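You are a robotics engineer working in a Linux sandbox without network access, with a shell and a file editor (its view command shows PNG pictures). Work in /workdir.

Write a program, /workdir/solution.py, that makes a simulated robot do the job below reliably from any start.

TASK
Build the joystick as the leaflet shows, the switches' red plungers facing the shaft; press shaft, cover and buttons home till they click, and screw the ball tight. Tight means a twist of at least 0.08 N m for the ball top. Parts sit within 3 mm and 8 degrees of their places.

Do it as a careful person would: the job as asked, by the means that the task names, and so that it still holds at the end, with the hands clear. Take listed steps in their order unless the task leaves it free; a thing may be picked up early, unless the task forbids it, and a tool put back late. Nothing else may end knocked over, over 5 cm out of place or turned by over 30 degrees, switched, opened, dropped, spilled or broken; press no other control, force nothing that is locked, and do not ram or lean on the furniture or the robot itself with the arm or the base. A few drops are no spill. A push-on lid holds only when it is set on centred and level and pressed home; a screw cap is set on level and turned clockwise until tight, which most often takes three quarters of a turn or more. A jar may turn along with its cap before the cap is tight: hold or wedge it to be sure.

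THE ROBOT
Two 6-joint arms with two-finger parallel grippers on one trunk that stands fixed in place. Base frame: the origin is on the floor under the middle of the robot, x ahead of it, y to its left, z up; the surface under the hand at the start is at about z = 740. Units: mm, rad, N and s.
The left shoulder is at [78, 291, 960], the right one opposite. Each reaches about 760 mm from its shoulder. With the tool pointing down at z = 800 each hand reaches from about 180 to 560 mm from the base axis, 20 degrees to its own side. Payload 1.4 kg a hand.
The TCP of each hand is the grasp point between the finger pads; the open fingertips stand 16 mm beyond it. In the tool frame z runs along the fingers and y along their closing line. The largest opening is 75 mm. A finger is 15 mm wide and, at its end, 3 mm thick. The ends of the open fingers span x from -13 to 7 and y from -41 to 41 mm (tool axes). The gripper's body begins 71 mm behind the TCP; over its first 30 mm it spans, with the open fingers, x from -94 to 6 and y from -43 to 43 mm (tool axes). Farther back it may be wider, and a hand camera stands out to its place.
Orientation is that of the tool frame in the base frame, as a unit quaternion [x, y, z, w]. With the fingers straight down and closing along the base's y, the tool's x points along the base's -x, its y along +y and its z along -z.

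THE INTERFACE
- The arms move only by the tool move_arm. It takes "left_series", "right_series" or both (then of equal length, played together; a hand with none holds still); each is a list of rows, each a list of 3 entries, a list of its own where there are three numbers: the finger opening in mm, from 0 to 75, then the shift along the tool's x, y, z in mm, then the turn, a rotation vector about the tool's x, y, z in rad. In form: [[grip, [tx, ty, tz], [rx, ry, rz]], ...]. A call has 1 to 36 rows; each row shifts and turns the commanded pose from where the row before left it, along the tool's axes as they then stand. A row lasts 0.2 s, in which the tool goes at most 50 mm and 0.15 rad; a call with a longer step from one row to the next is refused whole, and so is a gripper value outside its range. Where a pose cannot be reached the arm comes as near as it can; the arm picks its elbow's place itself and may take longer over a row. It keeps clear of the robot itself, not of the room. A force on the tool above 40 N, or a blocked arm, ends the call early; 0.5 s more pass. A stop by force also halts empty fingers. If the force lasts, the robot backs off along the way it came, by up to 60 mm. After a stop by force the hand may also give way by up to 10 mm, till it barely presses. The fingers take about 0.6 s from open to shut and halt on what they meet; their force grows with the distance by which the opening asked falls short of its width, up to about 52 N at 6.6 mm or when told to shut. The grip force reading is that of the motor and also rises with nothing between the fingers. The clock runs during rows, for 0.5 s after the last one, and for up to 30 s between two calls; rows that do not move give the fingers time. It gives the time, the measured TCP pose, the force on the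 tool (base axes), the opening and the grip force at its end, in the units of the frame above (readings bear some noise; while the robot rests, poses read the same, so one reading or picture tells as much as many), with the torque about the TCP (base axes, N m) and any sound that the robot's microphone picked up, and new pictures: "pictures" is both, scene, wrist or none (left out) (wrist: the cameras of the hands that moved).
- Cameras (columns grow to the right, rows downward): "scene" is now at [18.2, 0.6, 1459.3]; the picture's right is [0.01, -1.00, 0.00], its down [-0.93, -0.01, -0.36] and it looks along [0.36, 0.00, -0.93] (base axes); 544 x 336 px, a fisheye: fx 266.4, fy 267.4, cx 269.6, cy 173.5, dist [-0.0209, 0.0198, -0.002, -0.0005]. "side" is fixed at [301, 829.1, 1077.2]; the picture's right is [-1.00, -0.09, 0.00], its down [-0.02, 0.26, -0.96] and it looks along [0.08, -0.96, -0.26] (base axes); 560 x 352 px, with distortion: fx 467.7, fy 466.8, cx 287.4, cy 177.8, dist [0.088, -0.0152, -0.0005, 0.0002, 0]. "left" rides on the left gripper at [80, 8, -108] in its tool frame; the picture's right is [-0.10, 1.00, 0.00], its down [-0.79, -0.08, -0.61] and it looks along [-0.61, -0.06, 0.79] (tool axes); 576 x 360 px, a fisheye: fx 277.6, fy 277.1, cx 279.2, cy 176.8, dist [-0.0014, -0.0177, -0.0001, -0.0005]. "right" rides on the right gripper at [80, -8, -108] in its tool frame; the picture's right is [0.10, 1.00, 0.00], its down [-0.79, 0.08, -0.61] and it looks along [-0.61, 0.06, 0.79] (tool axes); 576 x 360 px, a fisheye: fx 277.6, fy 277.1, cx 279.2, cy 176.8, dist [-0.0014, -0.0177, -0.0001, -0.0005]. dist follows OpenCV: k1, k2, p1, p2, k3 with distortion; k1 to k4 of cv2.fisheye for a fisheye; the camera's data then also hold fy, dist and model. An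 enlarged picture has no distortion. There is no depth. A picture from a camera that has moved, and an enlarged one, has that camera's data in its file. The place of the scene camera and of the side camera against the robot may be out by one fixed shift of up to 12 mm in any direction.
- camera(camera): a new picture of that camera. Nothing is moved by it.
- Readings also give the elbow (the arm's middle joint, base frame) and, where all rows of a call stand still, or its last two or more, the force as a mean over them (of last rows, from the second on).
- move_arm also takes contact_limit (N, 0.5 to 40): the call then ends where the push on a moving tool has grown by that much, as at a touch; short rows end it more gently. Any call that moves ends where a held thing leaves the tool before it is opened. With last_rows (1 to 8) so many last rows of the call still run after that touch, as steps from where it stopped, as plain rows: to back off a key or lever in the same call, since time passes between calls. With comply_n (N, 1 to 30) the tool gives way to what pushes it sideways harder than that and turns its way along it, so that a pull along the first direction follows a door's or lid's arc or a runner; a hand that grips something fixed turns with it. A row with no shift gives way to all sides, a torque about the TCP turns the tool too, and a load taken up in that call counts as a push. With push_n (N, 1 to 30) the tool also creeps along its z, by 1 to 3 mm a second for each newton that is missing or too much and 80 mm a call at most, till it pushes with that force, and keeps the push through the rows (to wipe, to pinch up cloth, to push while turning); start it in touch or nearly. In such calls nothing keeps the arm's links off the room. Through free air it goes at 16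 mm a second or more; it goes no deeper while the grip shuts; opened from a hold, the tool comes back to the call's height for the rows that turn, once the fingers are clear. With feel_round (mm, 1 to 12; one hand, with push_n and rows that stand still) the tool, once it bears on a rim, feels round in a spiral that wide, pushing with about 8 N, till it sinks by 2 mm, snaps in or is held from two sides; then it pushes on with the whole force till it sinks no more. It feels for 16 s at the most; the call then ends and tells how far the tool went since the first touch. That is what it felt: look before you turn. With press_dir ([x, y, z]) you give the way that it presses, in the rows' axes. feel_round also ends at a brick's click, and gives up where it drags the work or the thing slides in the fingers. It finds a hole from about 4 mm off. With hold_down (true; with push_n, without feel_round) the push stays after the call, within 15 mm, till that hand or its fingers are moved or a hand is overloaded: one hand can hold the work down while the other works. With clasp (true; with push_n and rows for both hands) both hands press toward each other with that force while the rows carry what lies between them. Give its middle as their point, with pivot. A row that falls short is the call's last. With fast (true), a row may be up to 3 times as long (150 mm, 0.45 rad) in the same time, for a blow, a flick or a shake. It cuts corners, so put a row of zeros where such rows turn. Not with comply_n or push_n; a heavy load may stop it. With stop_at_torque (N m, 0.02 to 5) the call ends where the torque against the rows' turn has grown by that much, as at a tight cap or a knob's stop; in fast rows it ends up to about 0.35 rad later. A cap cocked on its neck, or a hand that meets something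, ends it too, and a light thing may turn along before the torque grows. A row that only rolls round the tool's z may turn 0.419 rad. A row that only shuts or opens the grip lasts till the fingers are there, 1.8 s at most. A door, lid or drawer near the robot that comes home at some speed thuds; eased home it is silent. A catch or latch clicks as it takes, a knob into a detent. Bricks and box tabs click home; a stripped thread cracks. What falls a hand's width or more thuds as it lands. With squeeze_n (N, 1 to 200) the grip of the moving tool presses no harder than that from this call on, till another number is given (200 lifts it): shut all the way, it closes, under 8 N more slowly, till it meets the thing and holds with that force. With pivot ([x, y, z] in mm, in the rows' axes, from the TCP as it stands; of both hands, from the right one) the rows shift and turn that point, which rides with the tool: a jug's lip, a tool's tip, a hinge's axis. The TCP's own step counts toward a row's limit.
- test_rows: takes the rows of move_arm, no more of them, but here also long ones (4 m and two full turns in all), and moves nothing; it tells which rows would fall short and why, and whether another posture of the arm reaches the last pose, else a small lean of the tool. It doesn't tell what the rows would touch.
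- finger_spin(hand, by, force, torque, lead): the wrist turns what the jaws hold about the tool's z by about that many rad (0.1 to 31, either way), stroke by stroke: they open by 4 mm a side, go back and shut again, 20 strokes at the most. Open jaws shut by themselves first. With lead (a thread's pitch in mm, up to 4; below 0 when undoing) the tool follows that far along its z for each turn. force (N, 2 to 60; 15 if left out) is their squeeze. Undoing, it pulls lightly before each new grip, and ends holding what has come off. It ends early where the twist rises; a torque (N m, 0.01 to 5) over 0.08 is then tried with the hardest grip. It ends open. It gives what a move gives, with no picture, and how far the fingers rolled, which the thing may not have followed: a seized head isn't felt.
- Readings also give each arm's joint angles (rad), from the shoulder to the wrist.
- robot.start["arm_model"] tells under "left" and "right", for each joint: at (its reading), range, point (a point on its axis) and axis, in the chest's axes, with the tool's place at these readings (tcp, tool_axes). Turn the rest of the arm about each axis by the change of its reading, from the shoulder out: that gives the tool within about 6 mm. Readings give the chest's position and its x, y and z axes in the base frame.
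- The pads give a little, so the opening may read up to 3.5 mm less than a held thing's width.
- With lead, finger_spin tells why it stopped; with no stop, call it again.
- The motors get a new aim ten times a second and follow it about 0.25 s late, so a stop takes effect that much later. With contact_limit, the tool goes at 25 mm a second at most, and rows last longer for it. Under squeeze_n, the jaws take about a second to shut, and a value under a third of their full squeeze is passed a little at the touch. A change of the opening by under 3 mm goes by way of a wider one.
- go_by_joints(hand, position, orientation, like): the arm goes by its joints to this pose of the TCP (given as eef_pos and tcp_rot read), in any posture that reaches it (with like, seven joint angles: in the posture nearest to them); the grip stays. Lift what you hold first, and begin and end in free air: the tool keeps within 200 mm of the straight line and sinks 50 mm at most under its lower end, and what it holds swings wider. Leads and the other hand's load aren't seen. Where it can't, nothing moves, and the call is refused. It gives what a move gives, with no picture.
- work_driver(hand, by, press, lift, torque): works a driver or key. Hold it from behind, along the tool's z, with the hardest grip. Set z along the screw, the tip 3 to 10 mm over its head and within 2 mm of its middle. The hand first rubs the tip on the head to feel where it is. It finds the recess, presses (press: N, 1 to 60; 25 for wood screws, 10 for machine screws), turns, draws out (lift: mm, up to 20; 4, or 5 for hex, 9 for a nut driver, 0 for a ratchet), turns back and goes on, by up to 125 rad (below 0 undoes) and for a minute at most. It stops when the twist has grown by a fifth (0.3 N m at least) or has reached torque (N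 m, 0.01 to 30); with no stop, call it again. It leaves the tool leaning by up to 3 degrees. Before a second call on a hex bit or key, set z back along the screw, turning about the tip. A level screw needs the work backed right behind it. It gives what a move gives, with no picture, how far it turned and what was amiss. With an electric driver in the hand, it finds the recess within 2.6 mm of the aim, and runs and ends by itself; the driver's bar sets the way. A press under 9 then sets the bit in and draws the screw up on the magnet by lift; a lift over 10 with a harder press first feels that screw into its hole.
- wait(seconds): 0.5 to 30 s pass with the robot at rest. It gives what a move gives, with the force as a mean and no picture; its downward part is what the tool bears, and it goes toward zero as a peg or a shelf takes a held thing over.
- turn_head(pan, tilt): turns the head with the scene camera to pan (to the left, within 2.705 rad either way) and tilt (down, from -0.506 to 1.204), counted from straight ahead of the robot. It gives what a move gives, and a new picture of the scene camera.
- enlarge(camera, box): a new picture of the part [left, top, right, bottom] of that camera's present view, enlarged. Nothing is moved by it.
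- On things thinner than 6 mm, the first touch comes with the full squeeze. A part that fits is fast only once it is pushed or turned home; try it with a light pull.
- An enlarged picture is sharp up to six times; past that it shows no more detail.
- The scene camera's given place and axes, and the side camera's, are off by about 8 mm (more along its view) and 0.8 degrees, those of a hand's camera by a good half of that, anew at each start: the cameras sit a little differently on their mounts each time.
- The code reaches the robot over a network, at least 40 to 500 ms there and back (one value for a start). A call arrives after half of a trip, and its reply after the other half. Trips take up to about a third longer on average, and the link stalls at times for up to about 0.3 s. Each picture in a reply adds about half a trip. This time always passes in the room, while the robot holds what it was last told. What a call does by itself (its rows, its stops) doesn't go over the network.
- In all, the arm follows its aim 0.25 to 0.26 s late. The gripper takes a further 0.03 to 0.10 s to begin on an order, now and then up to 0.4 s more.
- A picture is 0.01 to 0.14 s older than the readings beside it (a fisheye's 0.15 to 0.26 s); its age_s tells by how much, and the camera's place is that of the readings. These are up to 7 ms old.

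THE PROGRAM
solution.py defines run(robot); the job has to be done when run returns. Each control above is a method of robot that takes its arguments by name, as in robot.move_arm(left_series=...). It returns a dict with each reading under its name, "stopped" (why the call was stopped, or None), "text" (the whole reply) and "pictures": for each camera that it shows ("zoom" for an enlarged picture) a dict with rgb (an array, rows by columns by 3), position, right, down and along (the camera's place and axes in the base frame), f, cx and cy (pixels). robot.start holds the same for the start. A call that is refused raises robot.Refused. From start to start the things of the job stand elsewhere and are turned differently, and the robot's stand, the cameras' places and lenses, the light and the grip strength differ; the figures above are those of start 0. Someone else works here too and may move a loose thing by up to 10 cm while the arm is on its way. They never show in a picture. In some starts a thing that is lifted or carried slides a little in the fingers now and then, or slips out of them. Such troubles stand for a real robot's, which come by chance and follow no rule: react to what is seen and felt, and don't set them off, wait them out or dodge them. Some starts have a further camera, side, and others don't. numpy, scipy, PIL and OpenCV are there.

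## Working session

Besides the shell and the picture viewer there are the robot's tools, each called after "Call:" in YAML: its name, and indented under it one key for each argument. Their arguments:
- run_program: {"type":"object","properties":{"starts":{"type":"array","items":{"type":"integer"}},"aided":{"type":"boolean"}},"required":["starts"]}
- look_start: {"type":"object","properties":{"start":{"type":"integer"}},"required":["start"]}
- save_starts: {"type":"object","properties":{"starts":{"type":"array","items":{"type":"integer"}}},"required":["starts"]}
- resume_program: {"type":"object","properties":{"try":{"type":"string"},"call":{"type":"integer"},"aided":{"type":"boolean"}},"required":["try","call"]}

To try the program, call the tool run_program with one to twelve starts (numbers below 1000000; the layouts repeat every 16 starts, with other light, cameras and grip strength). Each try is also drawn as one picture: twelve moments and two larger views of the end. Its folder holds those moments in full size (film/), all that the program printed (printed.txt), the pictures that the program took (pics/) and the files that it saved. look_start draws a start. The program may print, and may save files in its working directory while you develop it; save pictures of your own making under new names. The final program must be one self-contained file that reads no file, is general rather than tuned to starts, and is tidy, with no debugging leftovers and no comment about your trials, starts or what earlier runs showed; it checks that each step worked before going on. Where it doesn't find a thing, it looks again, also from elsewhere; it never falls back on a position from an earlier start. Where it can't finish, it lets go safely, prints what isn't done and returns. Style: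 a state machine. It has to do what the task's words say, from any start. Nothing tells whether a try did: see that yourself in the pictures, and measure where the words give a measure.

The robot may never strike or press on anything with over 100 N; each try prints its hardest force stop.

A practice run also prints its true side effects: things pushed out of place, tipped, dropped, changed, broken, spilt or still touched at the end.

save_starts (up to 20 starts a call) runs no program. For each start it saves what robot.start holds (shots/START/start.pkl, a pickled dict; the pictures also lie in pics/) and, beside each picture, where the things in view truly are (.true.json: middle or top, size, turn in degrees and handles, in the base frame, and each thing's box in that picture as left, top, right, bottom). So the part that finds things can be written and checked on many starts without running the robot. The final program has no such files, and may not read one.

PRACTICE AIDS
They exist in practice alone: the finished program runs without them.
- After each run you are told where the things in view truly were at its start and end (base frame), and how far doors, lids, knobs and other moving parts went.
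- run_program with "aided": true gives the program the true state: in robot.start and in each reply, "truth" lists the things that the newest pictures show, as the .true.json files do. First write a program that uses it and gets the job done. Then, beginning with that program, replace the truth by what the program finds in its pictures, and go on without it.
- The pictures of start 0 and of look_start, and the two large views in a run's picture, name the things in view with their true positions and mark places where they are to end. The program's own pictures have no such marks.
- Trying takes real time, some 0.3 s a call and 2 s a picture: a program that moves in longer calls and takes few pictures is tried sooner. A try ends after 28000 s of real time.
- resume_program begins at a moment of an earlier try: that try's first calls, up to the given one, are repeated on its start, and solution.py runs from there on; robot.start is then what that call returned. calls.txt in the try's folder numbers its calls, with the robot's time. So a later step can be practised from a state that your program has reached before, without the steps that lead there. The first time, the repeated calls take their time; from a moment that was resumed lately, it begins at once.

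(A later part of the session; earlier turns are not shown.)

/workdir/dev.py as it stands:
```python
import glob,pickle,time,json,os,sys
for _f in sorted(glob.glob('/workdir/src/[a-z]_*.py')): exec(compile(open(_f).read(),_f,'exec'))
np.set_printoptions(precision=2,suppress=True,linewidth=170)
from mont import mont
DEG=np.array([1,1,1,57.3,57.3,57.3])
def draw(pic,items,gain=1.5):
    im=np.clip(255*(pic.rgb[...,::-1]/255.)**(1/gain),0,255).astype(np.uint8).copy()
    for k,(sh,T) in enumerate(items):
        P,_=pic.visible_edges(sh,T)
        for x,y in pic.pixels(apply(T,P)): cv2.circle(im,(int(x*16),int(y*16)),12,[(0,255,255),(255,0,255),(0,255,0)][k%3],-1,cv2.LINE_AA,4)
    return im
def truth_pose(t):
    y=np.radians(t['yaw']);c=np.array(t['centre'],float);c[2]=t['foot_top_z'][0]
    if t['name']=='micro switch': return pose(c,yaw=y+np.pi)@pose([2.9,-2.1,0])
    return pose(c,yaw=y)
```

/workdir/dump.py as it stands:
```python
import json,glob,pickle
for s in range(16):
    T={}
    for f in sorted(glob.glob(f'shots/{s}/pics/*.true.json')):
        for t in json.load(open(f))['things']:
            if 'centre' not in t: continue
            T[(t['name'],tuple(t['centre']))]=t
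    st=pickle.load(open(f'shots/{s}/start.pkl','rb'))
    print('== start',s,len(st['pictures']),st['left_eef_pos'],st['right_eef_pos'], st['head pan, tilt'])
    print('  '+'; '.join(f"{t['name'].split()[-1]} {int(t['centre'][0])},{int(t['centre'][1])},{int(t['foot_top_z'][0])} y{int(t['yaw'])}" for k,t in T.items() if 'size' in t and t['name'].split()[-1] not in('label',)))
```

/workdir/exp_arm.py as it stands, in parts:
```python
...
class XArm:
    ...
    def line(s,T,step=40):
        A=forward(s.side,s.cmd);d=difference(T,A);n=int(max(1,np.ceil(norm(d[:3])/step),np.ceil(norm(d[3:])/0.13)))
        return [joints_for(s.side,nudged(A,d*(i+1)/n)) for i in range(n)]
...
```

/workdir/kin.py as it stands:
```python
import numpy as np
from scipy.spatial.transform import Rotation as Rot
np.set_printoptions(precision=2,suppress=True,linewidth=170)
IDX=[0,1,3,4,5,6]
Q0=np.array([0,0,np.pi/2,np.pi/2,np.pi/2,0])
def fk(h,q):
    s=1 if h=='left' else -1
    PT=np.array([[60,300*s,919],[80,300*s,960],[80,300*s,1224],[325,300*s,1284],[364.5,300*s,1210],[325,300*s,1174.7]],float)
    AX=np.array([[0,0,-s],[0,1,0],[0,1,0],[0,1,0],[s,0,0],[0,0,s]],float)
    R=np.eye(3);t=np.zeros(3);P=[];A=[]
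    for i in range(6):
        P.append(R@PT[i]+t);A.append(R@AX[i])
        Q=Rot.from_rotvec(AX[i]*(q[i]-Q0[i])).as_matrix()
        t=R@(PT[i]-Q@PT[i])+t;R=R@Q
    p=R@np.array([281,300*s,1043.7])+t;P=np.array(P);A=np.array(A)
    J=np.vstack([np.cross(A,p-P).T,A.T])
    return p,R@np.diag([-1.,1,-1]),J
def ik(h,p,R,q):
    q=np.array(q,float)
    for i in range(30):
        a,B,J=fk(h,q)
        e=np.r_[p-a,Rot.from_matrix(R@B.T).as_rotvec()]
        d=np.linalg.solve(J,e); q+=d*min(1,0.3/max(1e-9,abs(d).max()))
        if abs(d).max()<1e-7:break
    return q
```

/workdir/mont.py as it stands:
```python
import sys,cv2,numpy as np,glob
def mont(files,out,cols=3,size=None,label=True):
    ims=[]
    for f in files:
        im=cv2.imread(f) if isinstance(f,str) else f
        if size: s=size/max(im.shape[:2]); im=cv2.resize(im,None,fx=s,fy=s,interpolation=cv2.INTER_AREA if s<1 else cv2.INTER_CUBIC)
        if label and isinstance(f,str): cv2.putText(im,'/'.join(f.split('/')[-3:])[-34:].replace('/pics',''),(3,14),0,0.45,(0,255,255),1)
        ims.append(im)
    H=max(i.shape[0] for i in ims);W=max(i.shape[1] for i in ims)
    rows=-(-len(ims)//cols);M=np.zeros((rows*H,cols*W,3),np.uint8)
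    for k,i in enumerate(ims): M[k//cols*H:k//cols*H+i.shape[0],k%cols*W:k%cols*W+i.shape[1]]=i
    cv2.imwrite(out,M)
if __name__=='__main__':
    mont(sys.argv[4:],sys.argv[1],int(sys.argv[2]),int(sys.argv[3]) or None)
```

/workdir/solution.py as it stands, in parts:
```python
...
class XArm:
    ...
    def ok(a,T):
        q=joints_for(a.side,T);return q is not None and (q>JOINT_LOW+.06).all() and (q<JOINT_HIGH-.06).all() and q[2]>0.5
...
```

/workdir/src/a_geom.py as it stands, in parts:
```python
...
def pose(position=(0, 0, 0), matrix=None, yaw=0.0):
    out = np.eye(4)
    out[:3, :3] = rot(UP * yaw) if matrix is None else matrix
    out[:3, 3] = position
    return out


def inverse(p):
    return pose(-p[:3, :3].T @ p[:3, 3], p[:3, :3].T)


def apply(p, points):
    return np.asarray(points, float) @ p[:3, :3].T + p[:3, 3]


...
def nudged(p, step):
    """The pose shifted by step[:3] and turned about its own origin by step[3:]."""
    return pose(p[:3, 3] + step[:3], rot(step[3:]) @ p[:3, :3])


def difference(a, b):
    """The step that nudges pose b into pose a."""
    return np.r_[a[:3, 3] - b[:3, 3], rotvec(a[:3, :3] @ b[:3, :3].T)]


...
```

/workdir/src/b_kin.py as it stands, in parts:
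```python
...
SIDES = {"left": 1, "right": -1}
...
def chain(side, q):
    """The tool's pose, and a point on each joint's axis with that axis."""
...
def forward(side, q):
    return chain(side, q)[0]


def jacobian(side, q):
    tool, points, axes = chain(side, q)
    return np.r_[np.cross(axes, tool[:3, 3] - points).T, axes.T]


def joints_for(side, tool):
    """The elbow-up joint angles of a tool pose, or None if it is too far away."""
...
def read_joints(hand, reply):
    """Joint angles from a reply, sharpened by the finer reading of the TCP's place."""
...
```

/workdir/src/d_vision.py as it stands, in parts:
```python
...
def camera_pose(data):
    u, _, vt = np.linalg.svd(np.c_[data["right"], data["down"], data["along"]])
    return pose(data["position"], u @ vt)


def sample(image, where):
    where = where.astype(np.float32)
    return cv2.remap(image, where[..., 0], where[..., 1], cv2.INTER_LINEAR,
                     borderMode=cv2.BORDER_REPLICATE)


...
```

View /workdir/start0/pics/000_scene.png

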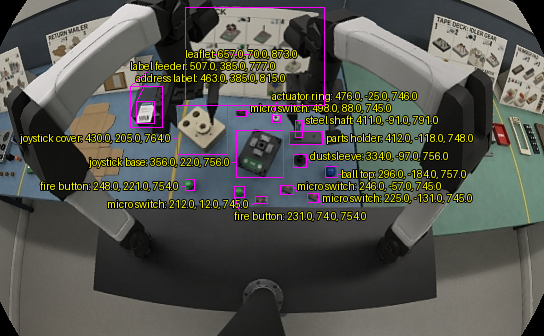

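```bash
cd /workdir && tail -40 solution.py; cat cal6.py; cat cal5.py; ls runs; python3 dump.py | head -60
```

```text
    def go(s,T,step=40,hold=1,**kw):
        qs=s.line(T,step);return s.play(qs+qs[-1:]*hold,**kw)
    def zoom(s,P,w):
        R=forward(s.side,s.q);k=s.side
        C=R@pose([80,8*k,-108],np.array([[-0.1*k,0.995,0],[-0.786,-0.079*k,-0.612],[-0.609,-0.061*k,0.791]]).T)
        c=apply(inverse(C),P);r=np.hypot(*c[:2]);u,v=np.array([279,177])+277*c[:2]/r*np.arctan2(r,c[2])
        u=int(np.clip(u,w,575-w));v=int(np.clip(v,w,359-w))
        return s.r.enlarge(camera=s.h,box=[u-w,v-w,u+w,v+w])['pictures']['zoom']
def save(n,p): cv2.imwrite(n, p['rgb'][...,::-1])
def run(robot):
    A={h:XArm(robot,h) for h in SIDES};rng=np.random.default_rng(1);out=[]
    tr=robot.start['truth'];B=[t for t in tr if t['name']=='joystick base'][0]
    P=np.array(B['centre'])
    for h,a in A.items(): a.go(hand_down([230,420*a.side,960],-0.3*a.side))
    def ok(a,T):
        q=joints_for(a.side,T);return q is not None and (q>JOINT_LOW+.06).all() and (q<JOINT_HIGH-.06).all() and q[2]>0.5
    for h,a in A.items():
        az=np.arctan2(P[1]-300*a.side,P[0]-60)
        def shot(tag,P=P,w=120): out.append((h,tag,a.q.copy(),a.cmd.copy(),a.zoom(P,w)))
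        for yaw in np.linspace(-1.8,1.8,10):
            for i in range(200):
                T=hand_down(P+rng.uniform([-30,-30,0],[30,30,0]),az+yaw,rng.uniform(-0.05,0.45));T[2,3]=rng.uniform(850,880)
                T=shifted(T,np.r_[np.cos(az+yaw),np.sin(az+yaw),0]*-rng.uniform(10,70))
                if ok(a,T) and apply(T,[80,0,-108])[0]>200: break
            else: continue
            a.go(T,hold=2);shot('far')
        T=hand_down(P+[0,0,95],az);a.go(T);T[2,3]=815;a.go(T);q0=joints_for(a.side,T)
        for j in range(6):
            for s in(1,-1):
                a.play([q0+s*np.eye(6)[j]*k for k in(0.05,0.05,0.0,0.0,0.0)]);shot(f'bl{j}{s}')
        T[2,3]=870;a.go(T)
        sw=[t for t in tr if t['name']=='micro switch']
        for t in sw:
            c=np.array(t['centre']);az=np.arctan2(c[1]-300*a.side,c[0]-60)
            for yaw,tilt in [(0,0),(0,0.3),(1.2*a.side,0),(-1.2*a.side,0)]:
                T=hand_down(c+[0,0,110],az+yaw,tilt);T=shifted(T,-np.r_[np.cos(az+yaw),np.sin(az+yaw),0]*(30+tilt*150))
                if ok(a,T) and apply(T,[80,0,-108])[0]>190:
                    a.go(T,hold=2);shot(('sw',t),c,55);break
        a.go(shifted(forward(a.side,a.cmd),[0,0,30]));a.go(hand_down([230,420*a.side,960],-0.3*a.side))
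    pickle.dump((tr,out),open('S.pkl','wb'))
from dev import *
R={}
for run in('010_start16','010_start15'):
    tr,out=pickle.load(open(f'runs/{run}/S.pkl','rb'));B=truth_pose([t for t in tr if t['name']=='joystick base'][0]);res=[];t0=time.time()
    for h,tag,q,cmd,z in out:
        p=Picture(z);W=B if isinstance(tag,str) else truth_pose(tag[1]);sh=SHAPES['base' if isinstance(tag,str) else 'switch']
        T=inverse(p.read)@W;up=T[:3,2]
        f=p.search(sh,[shifted(T@pose(yaw=y),up*dz) for y in np.arange(-.12,.121,.04) for dz in(-8,0,8,16)],spread_of(T,[5]*3,[.05]*3),25,up,tries=5)
        f=p.refine(sh,f.pose,f.pose,spread_of(T,[5]*3,[.05]*3))
        E=difference(W@inverse(f.pose),p.read)*DEG
        if run[-1]=='6' or f.score<0.55: print(h,tag if isinstance(tag,str) else 'sw',round(f.score,2),E)
        res.append((h,tag if isinstance(tag,str) else 'sw',q,cmd,p.read,f,W))
    print((time.time()-t0)/len(out));R[run]=[(*r[:5],r[5].pose,r[5].score,r[6]) for r in res]
pickle.dump(R,open('cal6.pkl','wb'))
from dev0 import *
import sys
S=pickle.load(open('runs/005_start0/S.pkl','rb'))
def sw(p):
    s=Shape(0.7);s.block(p['w'],p['d'],0,p['h'],corner=p['c'])
    for k in(1,-1): s.ring(p['r'],p['h'],(k*p['hx'],k*p['hy']))
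    s.loop(rectangle(p['mw'],p['md'],(0,p['my'])),p['h'])
    s.block(p['pw'],p['pd'],p['pz0'],p['pz1'],(0,8+p['pd']/2))
    for y in(1,-1): s.block(p['tl'],0.8,p['tz0'],p['tz1'],(-14-p['tl']/2,y*p['ty']))
    return s
def cover(p):
    s=Shape(2.);s.block(96,132,0,p['h'],corner=p['c'])
    s.cone((p['br'],p['h']),(p['br'],p['bh']),(0,16));s.ring(p['hr'],p['bh'],(0,16))
    for x in(1,-1): s.ring(p['fr'],p['h'],(x*22,-44))
    for k in range(4): s.loop(np.array([[-p['aw'],p['a0']],[p['aw'],p['a0']],[0,p['a1']]])@rot(UP*k*np.pi/2)[:2,:2]+[0,16],p['h'])
    return s
def ring(p):
    s=Shape(1.);s.cone((p['r'],0),(p['r'],p['h']));s.ring(p['ri'],p['h']);s.ring(p['ri2'],p['h2']);return s
def sleeve(p):
    s=Shape(1.);s.cone((19,0),(19,p['h']));s.cone((p['r'],p['h']),(p['r'],p['H']));s.ring(p['ri'],p['H']);return s
def button(p):
    s=Shape(1.);s.cone((p['r0'],0),(p['r0'],p['z0']));s.cone((p['r1'],p['z0']),(p['r1'],p['z1']),rims=(True,False));s.cone((p['r2'],p['z1']+1),(p['r2'],p['z2']),rims=(False,True));return s
def holder(p):
    s=Shape(1.5);s.block(100,44,0,p['h'],corner=p['c']);s.block(p['so'],p['so'],p['h'],p['H'],(-p['x'],0));s.loop(rectangle(p['si'],p['si'],(-p['x'],0)),p['H'])
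    s.cone((p['r'],p['H']),(p['r'],p['z']),(-p['x'],0),rims=(False,True));s.cone((p['r2'],p['z']+1),(p['r2'],p['z2']),(-p['x'],0),rims=(False,False));return s
J={'sw':(sw,dict(w=28,d=16,h=10,c=1.5,r=1.7,hx=10,hy=4.5,mw=6,md=5,my=5.5,pw=6,pd=4,pz0=2.5,pz1=7.5,tl=6,tz0=2.5,tz1=7.5,ty=3.5),['swA_0','swB_0','swC_0'],pose([225,-131,740],yaw=np.radians(61+180))),
'cover':(cover,dict(h=35,c=8,br=19,bh=49,hr=8.5,fr=12,aw=4.5,a0=26,a1=34),['covA_0','covB_0','covC_0','covD_0'],pose([430,205,740],yaw=np.radians(142))),
'ring':(ring,dict(r=11.5,h=12,ri=6.6,ri2=5.4,h2=11),['ringA_0','ringB_0'],pose([476,-25,740])),
'sleeve':(sleeve,dict(h=2,r=8,H=31.5,ri=5.5),['sleeveA_0','holdA_0'],pose([334,-97,740])),
'button':(button,dict(r0=11.7,z0=18,r1=14.5,z1=21,r2=10.5,z2=27),['butA_0','butB_0'],None),
'holder':(holder,dict(h=6,c=4,so=24,H=17,x=27,si=13,r=5,z=84,r2=3,z2=95),['holdA_0','holdB_0'],pose([412,-118,740],yaw=np.radians(-89)))}
out=[]
for n in sys.argv[1:]:
    f,par,names,W=J[n];vs=[V(S[k][0]) for k in names];Ts=[]
    for i,v in enumerate(vs):
        if n=='button': W=pose([[248,221,740],[231,74,740]][i])
        left=names[i][:3] in('cov','but') or names[i]=='ringB_0'
        s,T=coarse(v,f(par),inverse(shifted(v.cam,[0,0,-5 if left else -13]))@W,20,0.12 if n in('sw','cover','holder') else 0,tries=5);Ts.append(T)
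    tie=list(range(len(vs)))
    for i,k in enumerate(names):
        if k[:-1]+'1' in S and n!='sleeve': vs.append(V(S[k[:-1]+'1'][0]));tie.append(i)
    free=[k for k in par if (n,k) not in[('sw','w'),('ring','r'),('button','r1')]]
    for i in range(3):
        import io,contextlib
        with contextlib.redirect_stdout(io.StringIO()) if i<2 else contextlib.nullcontext(): par,Ts,_=bundle(f,par,free,vs,Ts,tie=tie)
    for v,T in zip(vs,Ts):
        if n!='button':print(n,difference(W@inverse(T),v.cam)*[1,1,1,57.3,57.3,57.3])
    out+=[overlay(v,f(par),Ts[t],gain=1.5) for v,t in zip(vs,tie)][:4]
mont(out,'pics/m2.png',4,420)
002_start3
003_start3
004_start0
005_start0
006_start0
007_start0
008_start5
009_start5
010_start15
010_start16
== start 0 4 [297.7, 148.3, 1013.4] [317.2, -106.3, 959.6] [0.01, 1.199]
  base 356,22,740 y-113; switch 246,-57,740 y68; switch 225,-131,740 y61; switch 498,88,740 y84; switch 212,12,740 y-93; ring 476,-25,740 y-29; sleeve 334,-97,740 y-6; shaft 411,-91,746 y-89; cover 430,205,740 y142; button 231,74,740 y-118; button 248,221,740 y-172; top 296,-184,740 y57; holder 412,-118,740 y-89; feeder 507,385,740 y-90; leaflet 657,70,740 y-96
== start 1 4 [315.8, 235.5, 991.1] [270.6, -26.0, 960.4] [0.677, 0.967]
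  base 365,106,740 y95; switch 481,120,740 y-99; switch 277,-183,740 y161; switch 224,42,740 y11; switch 421,-18,740 y-95; ring 358,-162,740 y-29; sleeve 475,-62,740 y-105; shaft 367,-1,746 y-94; cover 499,247,740 y-6; button 234,172,740 y147; button 247,238,740 y-52; top 292,5,740 y34; holder 365,-28,740 y-94; feeder 507,435,740 y-90
== start 2 4 [262.2, 81.3, 987.3] [337.8, -207.2, 987.2] [0.375, 0.92]
  base 479,-220,740 y90; switch 362,-40,740 y-104; switch 223,-58,740 y-155; switch 351,87,740 y84; switch 330,202,740 y92; ring 310,-114,740 y132; sleeve 290,-39,740 y152; shaft 436,-68,746 y-104; cover 461,221,740 y-107; button 547,27,740 y169; button 397,69,740 y-102; top 459,95,740 y-162; holder 430,-94,740 y-104
== start 3 4 [282.9, 431.3, 955.4] [285.9, -172.0, 1001.4] [-0.077, 1.103]
  base 459,32,740 y-81; switch 375,-60,740 y85; switch 618,-111,740 y-78; switch 454,-98,740 y-8; switch 650,65,740 y89; ring 341,228,740 y111; sleeve 357,-165,740 y-116; shaft 524,-140,746 y-57; cover 454,223,740 y12; button 311,-103,740 y35; button 306,86,740 y74; top 601,-3,740 y-149
== start 4 4 [267.7, 48.5, 960.0] [280.5, -180.6, 1006.0] [0.258, 1.162]
  base 486,-50,740 y88; switch 383,-155,740 y88; switch 283,-279,740 y158; switch 546,59,740 y8; switch 301,-136,740 y167; ring 348,2,740 y-52; sleeve 428,-226,740 y88; shaft 505,-171,746 y-102; cover 452,144,740 y-87; button 367,-60,740 y-123; button 353,191,740 y-94; top 291,90,740 y48; holder 499,-198,740 y-102; feeder 557,335,740 y-90
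== start 5 4 [267.0, 65.1, 988.3] [289.5, -266.5, 1027.2] [-0.424, 1.019]
  base 354,-82,740 y-90; switch 242,-109,740 y-54; switch 488,-127,740 y-92; switch 479,-50,740 y124; switch 245,-307,740 y-126; ring 238,-224,740 y55; sleeve 321,-314,740 y18; shaft 432,-186,746 y-87; cover 434,70,740 y-123; button 301,63,740 y-62; button 245,46,740 y-40; top 366,-212,740 y-29; holder 434,-213,740 y-87; feeder 507,285,740 y-90
== start 6 4 [311.1, 125.0, 999.7] [336.1, -205.7, 978.6] [0.323, 1.004]
  base 431,-20,740 y-90; switch 289,-136,740 y0; switch 447,-104,740 y-115; switch 278,-26,740 y73; switch 323,-247,740 y172; ring 354,-188,740 y-7; sleeve 567,-278,740 y57; shaft 554,-156,746 y-77; cover 517,131,740 y-1; button 370,105,740 y106; button 274,149,740 y106; top 565,-31,740 y-20; holder 560,-183,740 y-77; feeder 557,335,740 y-90
== start 7 4 [321.0, 92.2, 960.2] [298.8, -145.8, 1007.8] [0.182, 0.897]
  base 454,36,740 y-92; switch 583,-10,740 y-131; switch 325,-8,740 y-25; switch 467,-217,740 y-125; switch 373,-181,740 y24; ring 380,177,740 y-121; sleeve 342,-67,740 y-47; shaft 548,-89,746 y-121; cover 501,220,740 y-34; button 303,126,740 y140; button 342,244,740 y-61; top 629,-163,740 y-177; holder 535,-112,740 y-121; feeder 607,385,740 y-90
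== start 8 4 [262.6, 74.4, 994.1] [290.2, -163.3, 992.6] [0.302, 1.18]
  base 429,2,740 y-85; switch 326,1,740 y117; switch 291,-123,740 y-107; switch 293,-184,740 y-25; switch 562,-68,740 y-127; ring 579,-238,740 y-102; sleeve 298,79,740 y-128; shaft 485,-167,746 y-74; cover 471,155,740 y19; button 361,-124,740 y-71; button 336,186,740 y-76; top 583,20,740 y131; holder 492,-193,740 y-74; feeder 557,335,740 y-90
== start 9 4 [355.3, 218.8, 979.9] [321.0, -88.2, 959.5] [-0.143, 1.171]
  base 451,96,740 y-90; switch 307,-82,740 y2; switch 550,40,740 y-106; switch 241,-130,740 y62; switch 272,136,740 y49; ring 503,-89,740 y137; sleeve 369,-13,740 y-8; shaft 440,-10,746 y-89; cover 432,249,740 y117; button 308,215,740 y-9; button 344,138,740 y-30; top 246,-31,740 y107; holder 441,-37,740 y-89; feeder 507,435,740 y-90; leaflet 699,71,740 y-85
== start 10 4 [326.2, 223.3, 1009.9] [299.2, -398.1, 952.5] [0.042, 0.885]
  base 481,80,740 y-90; switch 344,-93,740 y88; switch 386,43,740 y-81; switch 378,219,740 y-89; switch 330,76,740 y56; ring 557,-25,740 y46; sleeve 307,-13,740 y-13; shaft 490,-20,746 y-120; cover 597,275,740 y-161; button 484,271,740 y-141; button 601,73,740 y-130; top 387,-14,740 y5; holder 477,-44,740 y-120; feeder 607,435,740 y-90
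== start 11 4 [268.8, 452.8, 1009.1] [290.4, -163.5, 1013.6] [-0.356, 1.201]
  base 516,20,740 y-93; switch 370,-37,740 y-141; switch 388,50,740 y163; switch 574,-122,740 y102; switch 297,173,740 y110; ring 410,-136,740 y-15; sleeve 325,-157,740 y30; shaft 479,-109,746 y-97; cover 424,240,740 y108; button 502,139,740 y117; button 267,273,740 y68; top 578,-179,740 y-163
== start 12 4 [301.9, 138.7, 1018.0] [312.7, -113.5, 959.6] [0.007, 0.909]
  base 587,123,740 y83; switch 427,67,740 y79; switch 471,194,740 y-52; switch 380,125,740 y-3; switch 511,-21,740 y-136; ring 468,135,740 y-129; sleeve 443,-127,740 y-105; shaft 670,2,746 y-98; cover 483,340,740 y-64; button 373,9,740 y142; button 479,38,740 y-73; top 606,257,740 y141; holder 666,-25,740 y-98
== start 13 4 [298.0, 153.8, 1004.7] [301.7, -143.0, 958.5] [-0.23, 0.731]
  base 409,-49,740 y-90; switch 548,-267,740 y-133; switch 385,-163,740 y138; switch 303,166,740 y-70; switch 512,20,740 y149; ring 421,-309,740 y-77; sleeve 341,52,740 y167; shaft 475,-148,746 y-82; cover 481,123,740 y-180; button 304,-148,740 y129; button 291,-50,740 y-82; top 539,-43,740 y173; holder 478,-174,740 y-82; feeder 557,285,740 y-90
== start 14 4 [353.1, 174.0, 959.8] [273.7, -446.7, 1016.9] [-0.257, 0.82]
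  base 351,-59,740 y-2; switch 232,-16,740 y99; switch 249,-185,740 y-93; switch 488,-149,740 y30; switch 229,47,740 y-122; ring 431,-156,740 y-113; sleeve 386,272,740 y-147; shaft 442,-31,746 y-87; cover 467,144,740 y65; button 286,126,740 y59; button 293,358,740 y101; top 530,-49,740 y-104; holder 443,-58,740 y-87; feeder 507,435,740 y-90; leaflet 695,101,740 y-98
== start 15 4 [303.7, 388.2, 955.5] [353.1, -364.2, 958.5] [0.295, 1.201]
  base 379,-34,740 y-87; switch 379,-148,740 y-103; switch 486,-71,740 y65; switch 317,-137,740 y104; switch 324,-198,740 y-12; ring 219,-4,740 y117; sleeve 216,-61,740 y-10; shaft 457,-161,746 y-85; cover 359,104,740 y-74; button 299,-276,740 y-172; button 330,283,740 y-43; top 488,96,740 y54
```

```bash
cd /workdir && ls runs/008_start5 runs/009_start5 runs/010_start16; cat an1.py an2.py; cat > cal7.py <<'EOF'
from dev import *
from scipy.optimize import least_squares
R=pickle.load(open('cal6.pkl','rb'))
def gravity(side,q):
    T,P,A=chain(side,q)
    # point masses: upper arm, forearm, wrist, hand
    ms=[(2,(P[1]+P[2])/2,1.0),(3,(P[2]+P[3])/2,0.7),(4,(P[3]+P[4])/2,0.4),(6,apply(T,[-30,0,-110]),0.9)]
    return np.array([sum(np.cross(c-P[j],[0,0,-9.81e-3*m])@A[j] for n,c,m in ms if j<n) for j in range(6)])
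for run,res in R.items():
  for h in SIDES:
    s=SIDES[h];D=[r for r in res if r[0]==h and r[1]!='sw' and r[6]>0.6]
    mounts=[inverse(forward(s,r[2]))@r[4] for r in D];M=mounts[0]
    G=[gravity(s,r[2]) for r in D];Gm=np.mean(G,0)
    for model in range(3):
        def resid(x,raw=False):
            out=[];W=nudged(D[0][7],np.r_[x[12:14],x[21]*0,0,0,x[14]])
            for r,g in zip(D,G):
                q=r[2]+x[:6]+(model>0)*g*x[15:21]+(model>1)*x[22:28]*np.clip((r[3]-r[2])/np.array([6,16,11,8,11,8])*1e3*2,-1,1)
                C=forward(s,q)@nudged(M,x[6:12])
                out.append(difference(C@r[5],W)*DEG)
            out=np.array(out)
            if raw: return out
            return np.r_[(out/[.5,.5,.5,.15,.15,.15]).ravel(),x[:6]/.03,x[6:9]/4,x[9:12]/.008,x[12:14]/.4,x[14]/.006,x[15:21]/.005,x[21],x[22:28]/.005]
        o=least_squares(resid,np.zeros(28),loss='soft_l1');x=o.x
        print(run,h,model,len(D),'rms',resid(x,True).std(0),'off',x[:6]*57.3,'cam',x[6:12]*DEG)
        if model==2: print('   sag mrad/Nm',x[15:21]*1e3,'G',Gm,'play',x[22:28]*1e3)
EOF
python3 cal7.py
```

```text
runs/008_start5:
calls.txt
film
film.png
pics
printed.txt
solution.py

runs/009_start5:
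calls.txt
film
film.png
pics
printed.txt
solution.py

runs/010_start16:
S.pkl
calls.txt
film
film.png
pics
printed.txt
solution.py
from kin import *
import pickle
m,log=pickle.load(open('runs/004_start0/log.pkl','rb'))
h='right'
for i,(p,R,r) in enumerate(log):
    q=np.array(r[h+'_joint angles'])[IDX]
    pm=np.array(r[h+'_eef_pos']);Rm=Rot.from_quat(r[h+'_tcp_rot']).as_matrix()
    a,B,J=fk(h,q)
    qc=ik(h,p,R,q)
    tau=J.T@np.r_[np.array(r[h+'_wrist_force'])/1000,r[h+'_torque']]
    if i<36 or 66<=i<98 and i%2 or i>=98 and i%3==0: print(i,p,'e',pm-p,'dq',np.round((qc-q)*1000).astype(int),'tau',tau, 'fk',np.round(a-pm,1) if i<3 else '')
from dev0 import *
log=pickle.load(open('runs/007_start0/log.pkl','rb'))
for i,(qs,q,F,T) in enumerate(log):
    if i>=17: print(i,'cmd-q',np.round((qs[-1]-q)*1000,1),'moved',np.round((q-log[i-1][1])*1000,1),F)
010_start16 left 0 22 rms [0.53 0.6  0.52 0.15 0.14 0.13] off [ 0.22  0.09  0.92 -0.79  0.35  2.89] cam [ 1.89 -2.02  0.31 -0.06 -0.35 -0.05]
010_start16 left 1 22 rms [0.52 0.58 0.52 0.14 0.14 0.13] off [ 0.22 -0.23  0.61 -0.7   0.35  2.87] cam [ 1.97 -2.02  0.92 -0.06 -0.33 -0.05]
010_start16 left 2 22 rms [0.45 0.45 0.44 0.12 0.13 0.09] off [ 0.18 -0.21  0.25 -0.68  0.4   2.9 ] cam [ 2.08 -1.92  0.96 -0.04 -0.34 -0.05]
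   sag mrad/Nm [ 0.    0.5   2.78  0.92 -0.91  0.01] G [ 0.    7.78  3.81 -0.04 -0.01 -0.  ] play [-2.09 -0.21  1.    0.42 -1.65 -1.84]
010_start16 right 0 22 rms [0.74 0.79 0.69 0.09 0.11 0.13] off [ 0.23 -0.7   1.34 -1.64 -0.08  0.22] cam [ 6.91  1.09 -0.85 -0.37 -0.46 -0.05]
010_start16 right 1 22 rms [0.76 0.71 0.4  0.1  0.11 0.13] off [ 0.26 -2.32  2.06 -1.44 -0.1   0.18] cam [ 7.04  1.06  1.05 -0.39 -0.45 -0.05]
010_start16 right 2 22 rms [0.48 0.44 0.39 0.09 0.09 0.07] off [ 0.33 -2.42  1.69 -1.74 -0.08 -0.17] cam [ 7.04  1.26 -0.62 -0.34 -0.42 -0.03]
   sag mrad/Nm [ 0.    3.04 -0.25  5.99  1.44 -0.01] G [ 0.    8.7   3.91 -0.07 -0.01  0.  ] play [-3.28 -0.65 -0.32 -0.88 -0.86 -0.63]
010_start15 left 0 22 rms [0.96 0.71 0.69 0.21 0.38 0.24] off [-0.4  -0.23  0.72 -1.21 -0.52  6.29] cam [ 1.97 -2.62 -1.87 -0.45  0.29 -0.05]
010_start15 left 1 22 rms [1.17 0.66 0.56 0.19 0.33 0.24] off [-0.13 -4.    0.52 -1.46 -0.5   6.14] cam [ 3.32 -1.86  2.68 -0.38  0.33 -0.07]
010_start15 left 2 22 rms [1.01 0.52 0.56 0.2  0.31 0.18] off [-0.07 -3.86  0.26 -1.55 -0.5   5.99] cam [ 3.5  -1.61  1.59 -0.36  0.35 -0.07]
   sag mrad/Nm [ 0.    4.27  9.65 -0.37  5.29  0.01] G [ 0.    9.05  3.98 -0.05 -0.02 -0.  ] play [-2.57 -0.37 -1.26 -0.84 -2.19 -0.76]
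010_start15 right 0 22 rms [0.87 0.83 0.63 0.18 0.23 0.2 ] off [ 0.32  0.49  0.54 -0.36 -1.98  0.46] cam [-0.26  3.72 -3.22 -0.05  0.53 -0.11]
010_start15 right 1 22 rms [0.85 0.86 0.46 0.19 0.23 0.2 ] off [ 0.35  1.47  0.12 -0.15 -1.97  0.52] cam [-0.16  3.8  -3.01 -0.04  0.55 -0.12]
010_start15 right 2 22 rms [0.46 0.46 0.39 0.19 0.23 0.13] off [ 0.39  0.82 -1.45  0.34 -1.96  0.08] cam [ 0.61  4.03 -0.87 -0.    0.58 -0.09]
   sag mrad/Nm [-0.   -0.28  5.    2.68  0.95  0.03] G [ 0.    8.19  3.84 -0.06 -0.01  0.  ] play [-3.69 -0.92 -0.4  -1.02 -1.34 -1.68]
```

```bash
cd /workdir && cat > an3.py <<'EOF'
from dev import *
m,log=pickle.load(open('runs/004_start0/log.pkl','rb'))
h='right';X=[];Y=[]
for i,(p,R,r) in enumerate(log):
    q=read_joints(h,r);qc=joints_for(-1,pose(p,R))
    if qc is None: continue
    tau=jacobian(-1,q).T@np.r_[np.array(r[h+'_wrist_force'])/1000,r[h+'_torque']]
    X.append(qc-q);Y.append(tau)
X=np.array(X);Y=np.array(Y);ok=(np.abs(X)<0.05).all(1);print(ok.sum(),len(ok))
for j in range(6):
    a=np.polyfit(X[ok,j],Y[ok,j],1);print(j,a,np.std(Y[ok,j]-np.polyval(a,X[ok,j])),Y[ok,j].std())
log=pickle.load(open('runs/007_start0/log.pkl','rb'))
for s in(1,):
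    X=np.array([qs[-1]-q for qs,q,F,T in log]);Y=np.array([jacobian(s,q).T@np.r_[np.array(F)/1000,T] for qs,q,F,T in log]);ok=(np.abs(X)<0.05).all(1);print(ok.sum())
    for j in range(6):
        a=np.polyfit(X[ok,j],Y[ok,j],1);print(j,a,np.std(Y[ok,j]-np.polyval(a,X[ok,j])),Y[ok,j].std())
print(r['text'])
EOF
python3 an3.py
cat > an4.py <<'EOF'
from dev import *
S=pickle.load(open('runs/007_start0/S.pkl','rb'));print(S.keys())
mont([S[k][0]['rgb'][...,::-1] for k in S],'pics/m2.png',4,400)
for k in S: print(k,S[k][2],S[k][0]['f'],S[k][0]['rgb'].shape)
EOF
python3 an4.py
```

```text
170 170
0 [-33.88  -0.03] 0.20449624909989206 0.2267410245368878
1 [21.29  0.03] 0.42160291370141795 0.475502887704395
2 [-113.41   -0.22] 0.552361422223407 1.0941682298046658
3 [103.12  -0.03] 0.53752019976116 0.8088880403300938
4 [ 0.57 -0.05] 0.1010659078609743 0.10109838399952419
5 [-7.29  0.02] 0.037405142114157554 0.05196725490627658
41
0 [-33.18   0.05] 0.19490670305217297 0.21336404201158532
1 [7.47 0.29] 0.6405198342425293 0.6450251629923842
2 [-69.99   0.07] 1.2217200834379314 1.3088338585151602
3 [-47.23   0.52] 0.9899472571098815 1.0163139488596598
4 [-1.84  0.01] 0.08074877150188495 0.08109708825578817
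5 [-2.23 -0.  ] 0.02796229533145082 0.029167196036609992
clock: 170.2
left_eef_pos: [297.6, 148.3, 1013.3]
left_tcp_rot: [0.002, 1.0, -0.004, -0.001]
left_wrist_force: [-0.2, -0.3, 0.2]
left_torque: [-0.01, -0.02, -0.01]
left_finger_gap: 75.1
left_finger_force: 0.0
left_joint angles: [0.49, 0.187, 0.0, 1.487, 1.463, 1.562, 0.485]
left_elbow: [121.4, 266.5, 1217.5]
right_eef_pos: [359.4, -60.4, 861.5]
right_tcp_rot: [-0.297, 0.955, 0.001, 0.002]
right_wrist_force: [-0.6, -0.4, 1.5]
right_torque: [0.0, 0.02, 0.05]
right_finger_gap: 75.1
right_finger_force: 0.1
right_joint angles: [0.668, 0.665, 0.0, 1.408, 1.063, 1.573, 0.065]
right_elbow: [203.6, -187.4, 1170.3]
right joints allow a turn about the tool's z of: [1.92, -2.094]
chest position: [-0.1, -0.1, 960.0]
chest axes: [[1.0, 0.0, 0.0], [0.0, 1.0, 0.0], [0.0, 0.0, 1.0]]
head pan, tilt: [0.01, 1.199]
dict_keys(['gf_0_75', 'ga_0_75', 'gf_0_16', 'ga_0_16', 'gf_90_75', 'ga_90_75', 'gf_90_16', 'ga_90_16', 'w75', 'w45', 'w20', 'w0'])
gf_0_75 75.1 1710.9 (350, 560, 3)
ga_0_75 75.1 634.9 (350, 560, 3)
gf_0_16 15.5 1710.9 (350, 560, 3)
ga_0_16 15.5 634.9 (350, 560, 3)
gf_90_75 74.3 1710.9 (350, 560, 3)
ga_90_75 74.3 634.9 (350, 560, 3)
gf_90_16 15.6 1710.9 (350, 560, 3)
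ga_90_16 15.6 634.9 (350, 560, 3)
w75 74.8 641.4 (576, 576, 3)
w45 44.9 641.4 (576, 576, 3)
w20 20.0 641.4 (576, 576, 3)
w0 0.0 641.4 (576, 576, 3)
```

View /workdir/pics/m2.png

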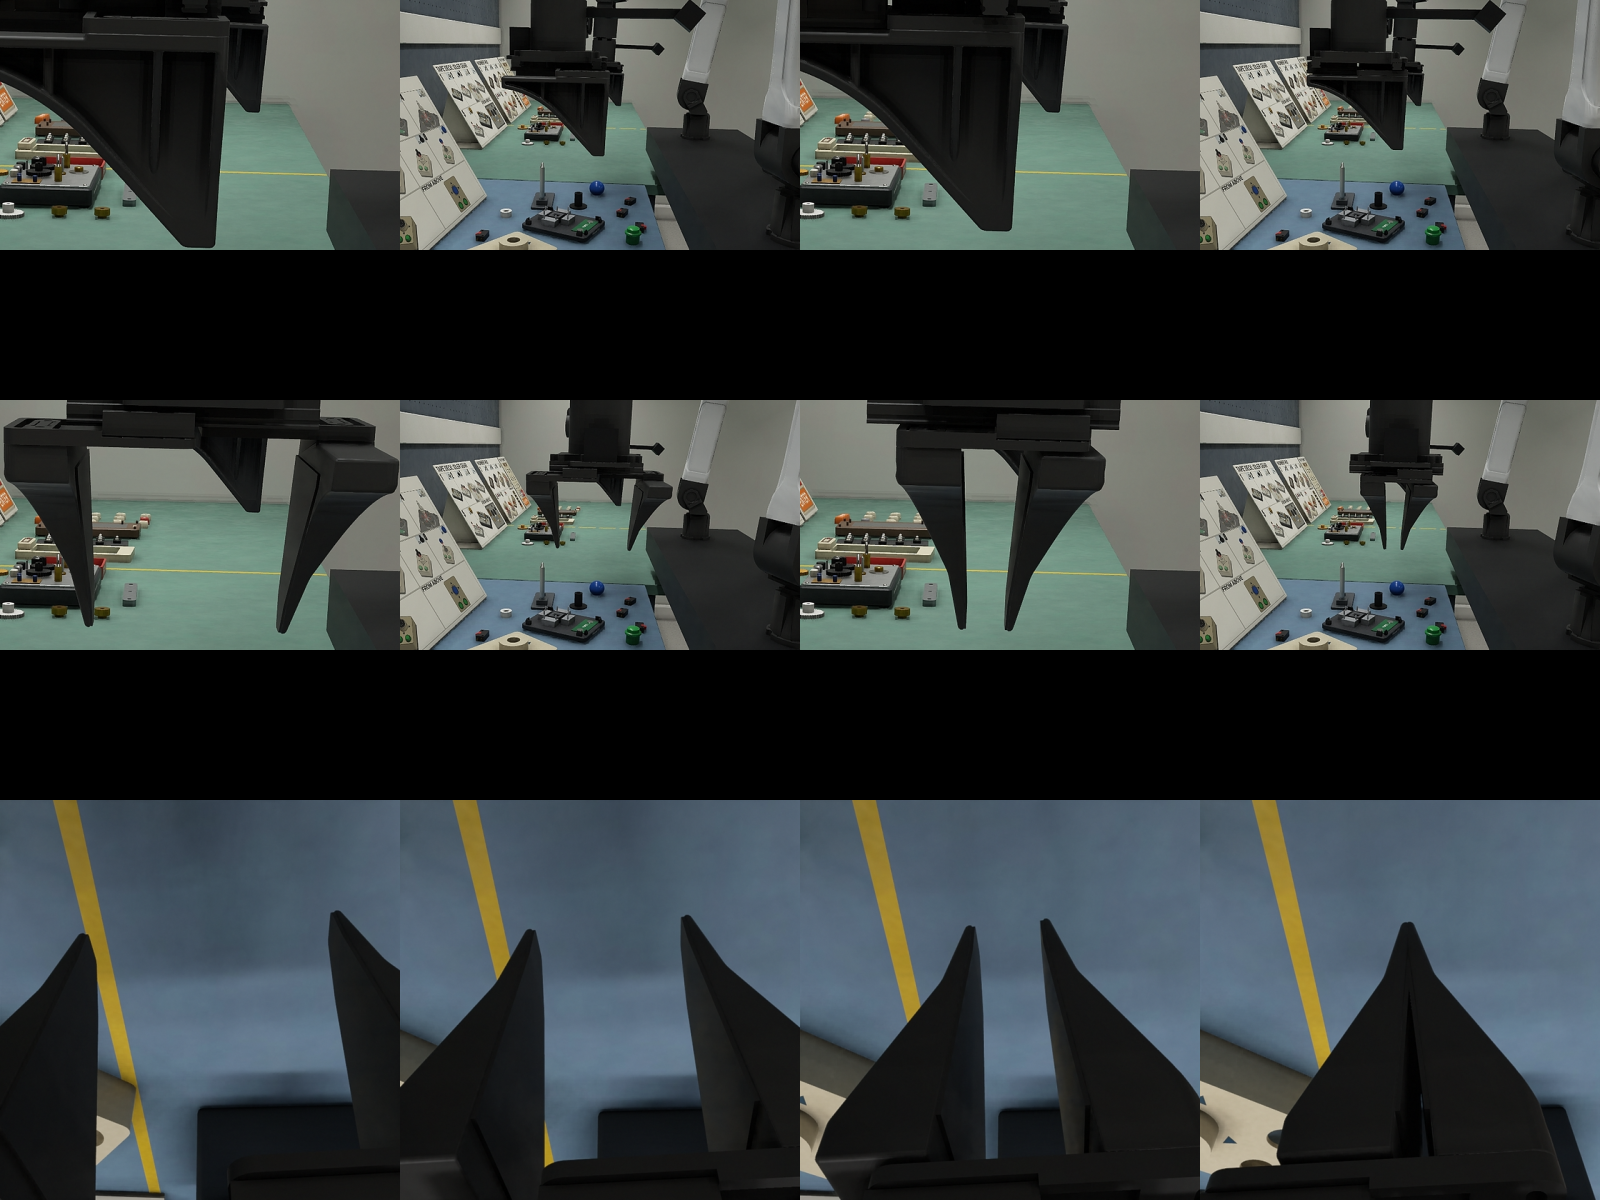

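```bash
cd /workdir && cat > an5.py <<'EOF'
from dev import *
S=pickle.load(open('runs/007_start0/S.pkl','rb'))
# rectify side pictures to tool planes
out=[]
for k,plane,val in[('gf_0_16',1,11),('gf_90_16',0,None),('ga_0_16',1,11),('ga_90_75',0,None)]:
    d,q,gap=S[k];T=forward(1,q);C=inverse(T)@camera_pose(d);print(k,C[:3,3])
    big=k[1]=='a';s=8 if not big else 2.4
    u,v=np.meshgrid(np.arange(800)/s-(400/s if plane==0 else 600/s if not big else 150),np.arange(800)/s+(25-800/s))
    if plane==1: P=np.stack([u,np.full_like(u,val*np.sign(C[1,3])),v],-1)
    else: P=np.stack([np.full_like(u,0 if not big else -20),u,v],-1)
    c=apply(inverse(C),P);px=c[...,:2]/c[...,2:]*d['f']+[d['cx'],d['cy']]
    im=sample(np.ascontiguousarray(d['rgb'][...,::-1]),px);im=(255*(im/255.)**0.5).astype(np.uint8)
    st=10 if not big else 50
    for a in range(-300,300,st):
        x=int((a-u[0,0])*s);y=int((a-v[0,0])*s)
        cv2.line(im,(x,0),(x,800),(0,255,255),1);cv2.putText(im,str(a),(x+2,12),0,0.4,(0,0,255));cv2.line(im,(0,y),(800,y),(0,255,255),1);cv2.putText(im,str(a),(2,y-2),0,0.4,(0,0,255))
    out.append(im)
mont(out,'pics/m2.png',2,800)
EOF
python3 an5.py
```

```text
gf_0_16 [ -1.59 499.01 -95.41]
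gf_90_16 [-499.07    6.07  -96.12]
ga_0_16 [ -1.59 499.01 -95.41]
ga_90_75 [-499.01    6.05  -95.9 ]
```

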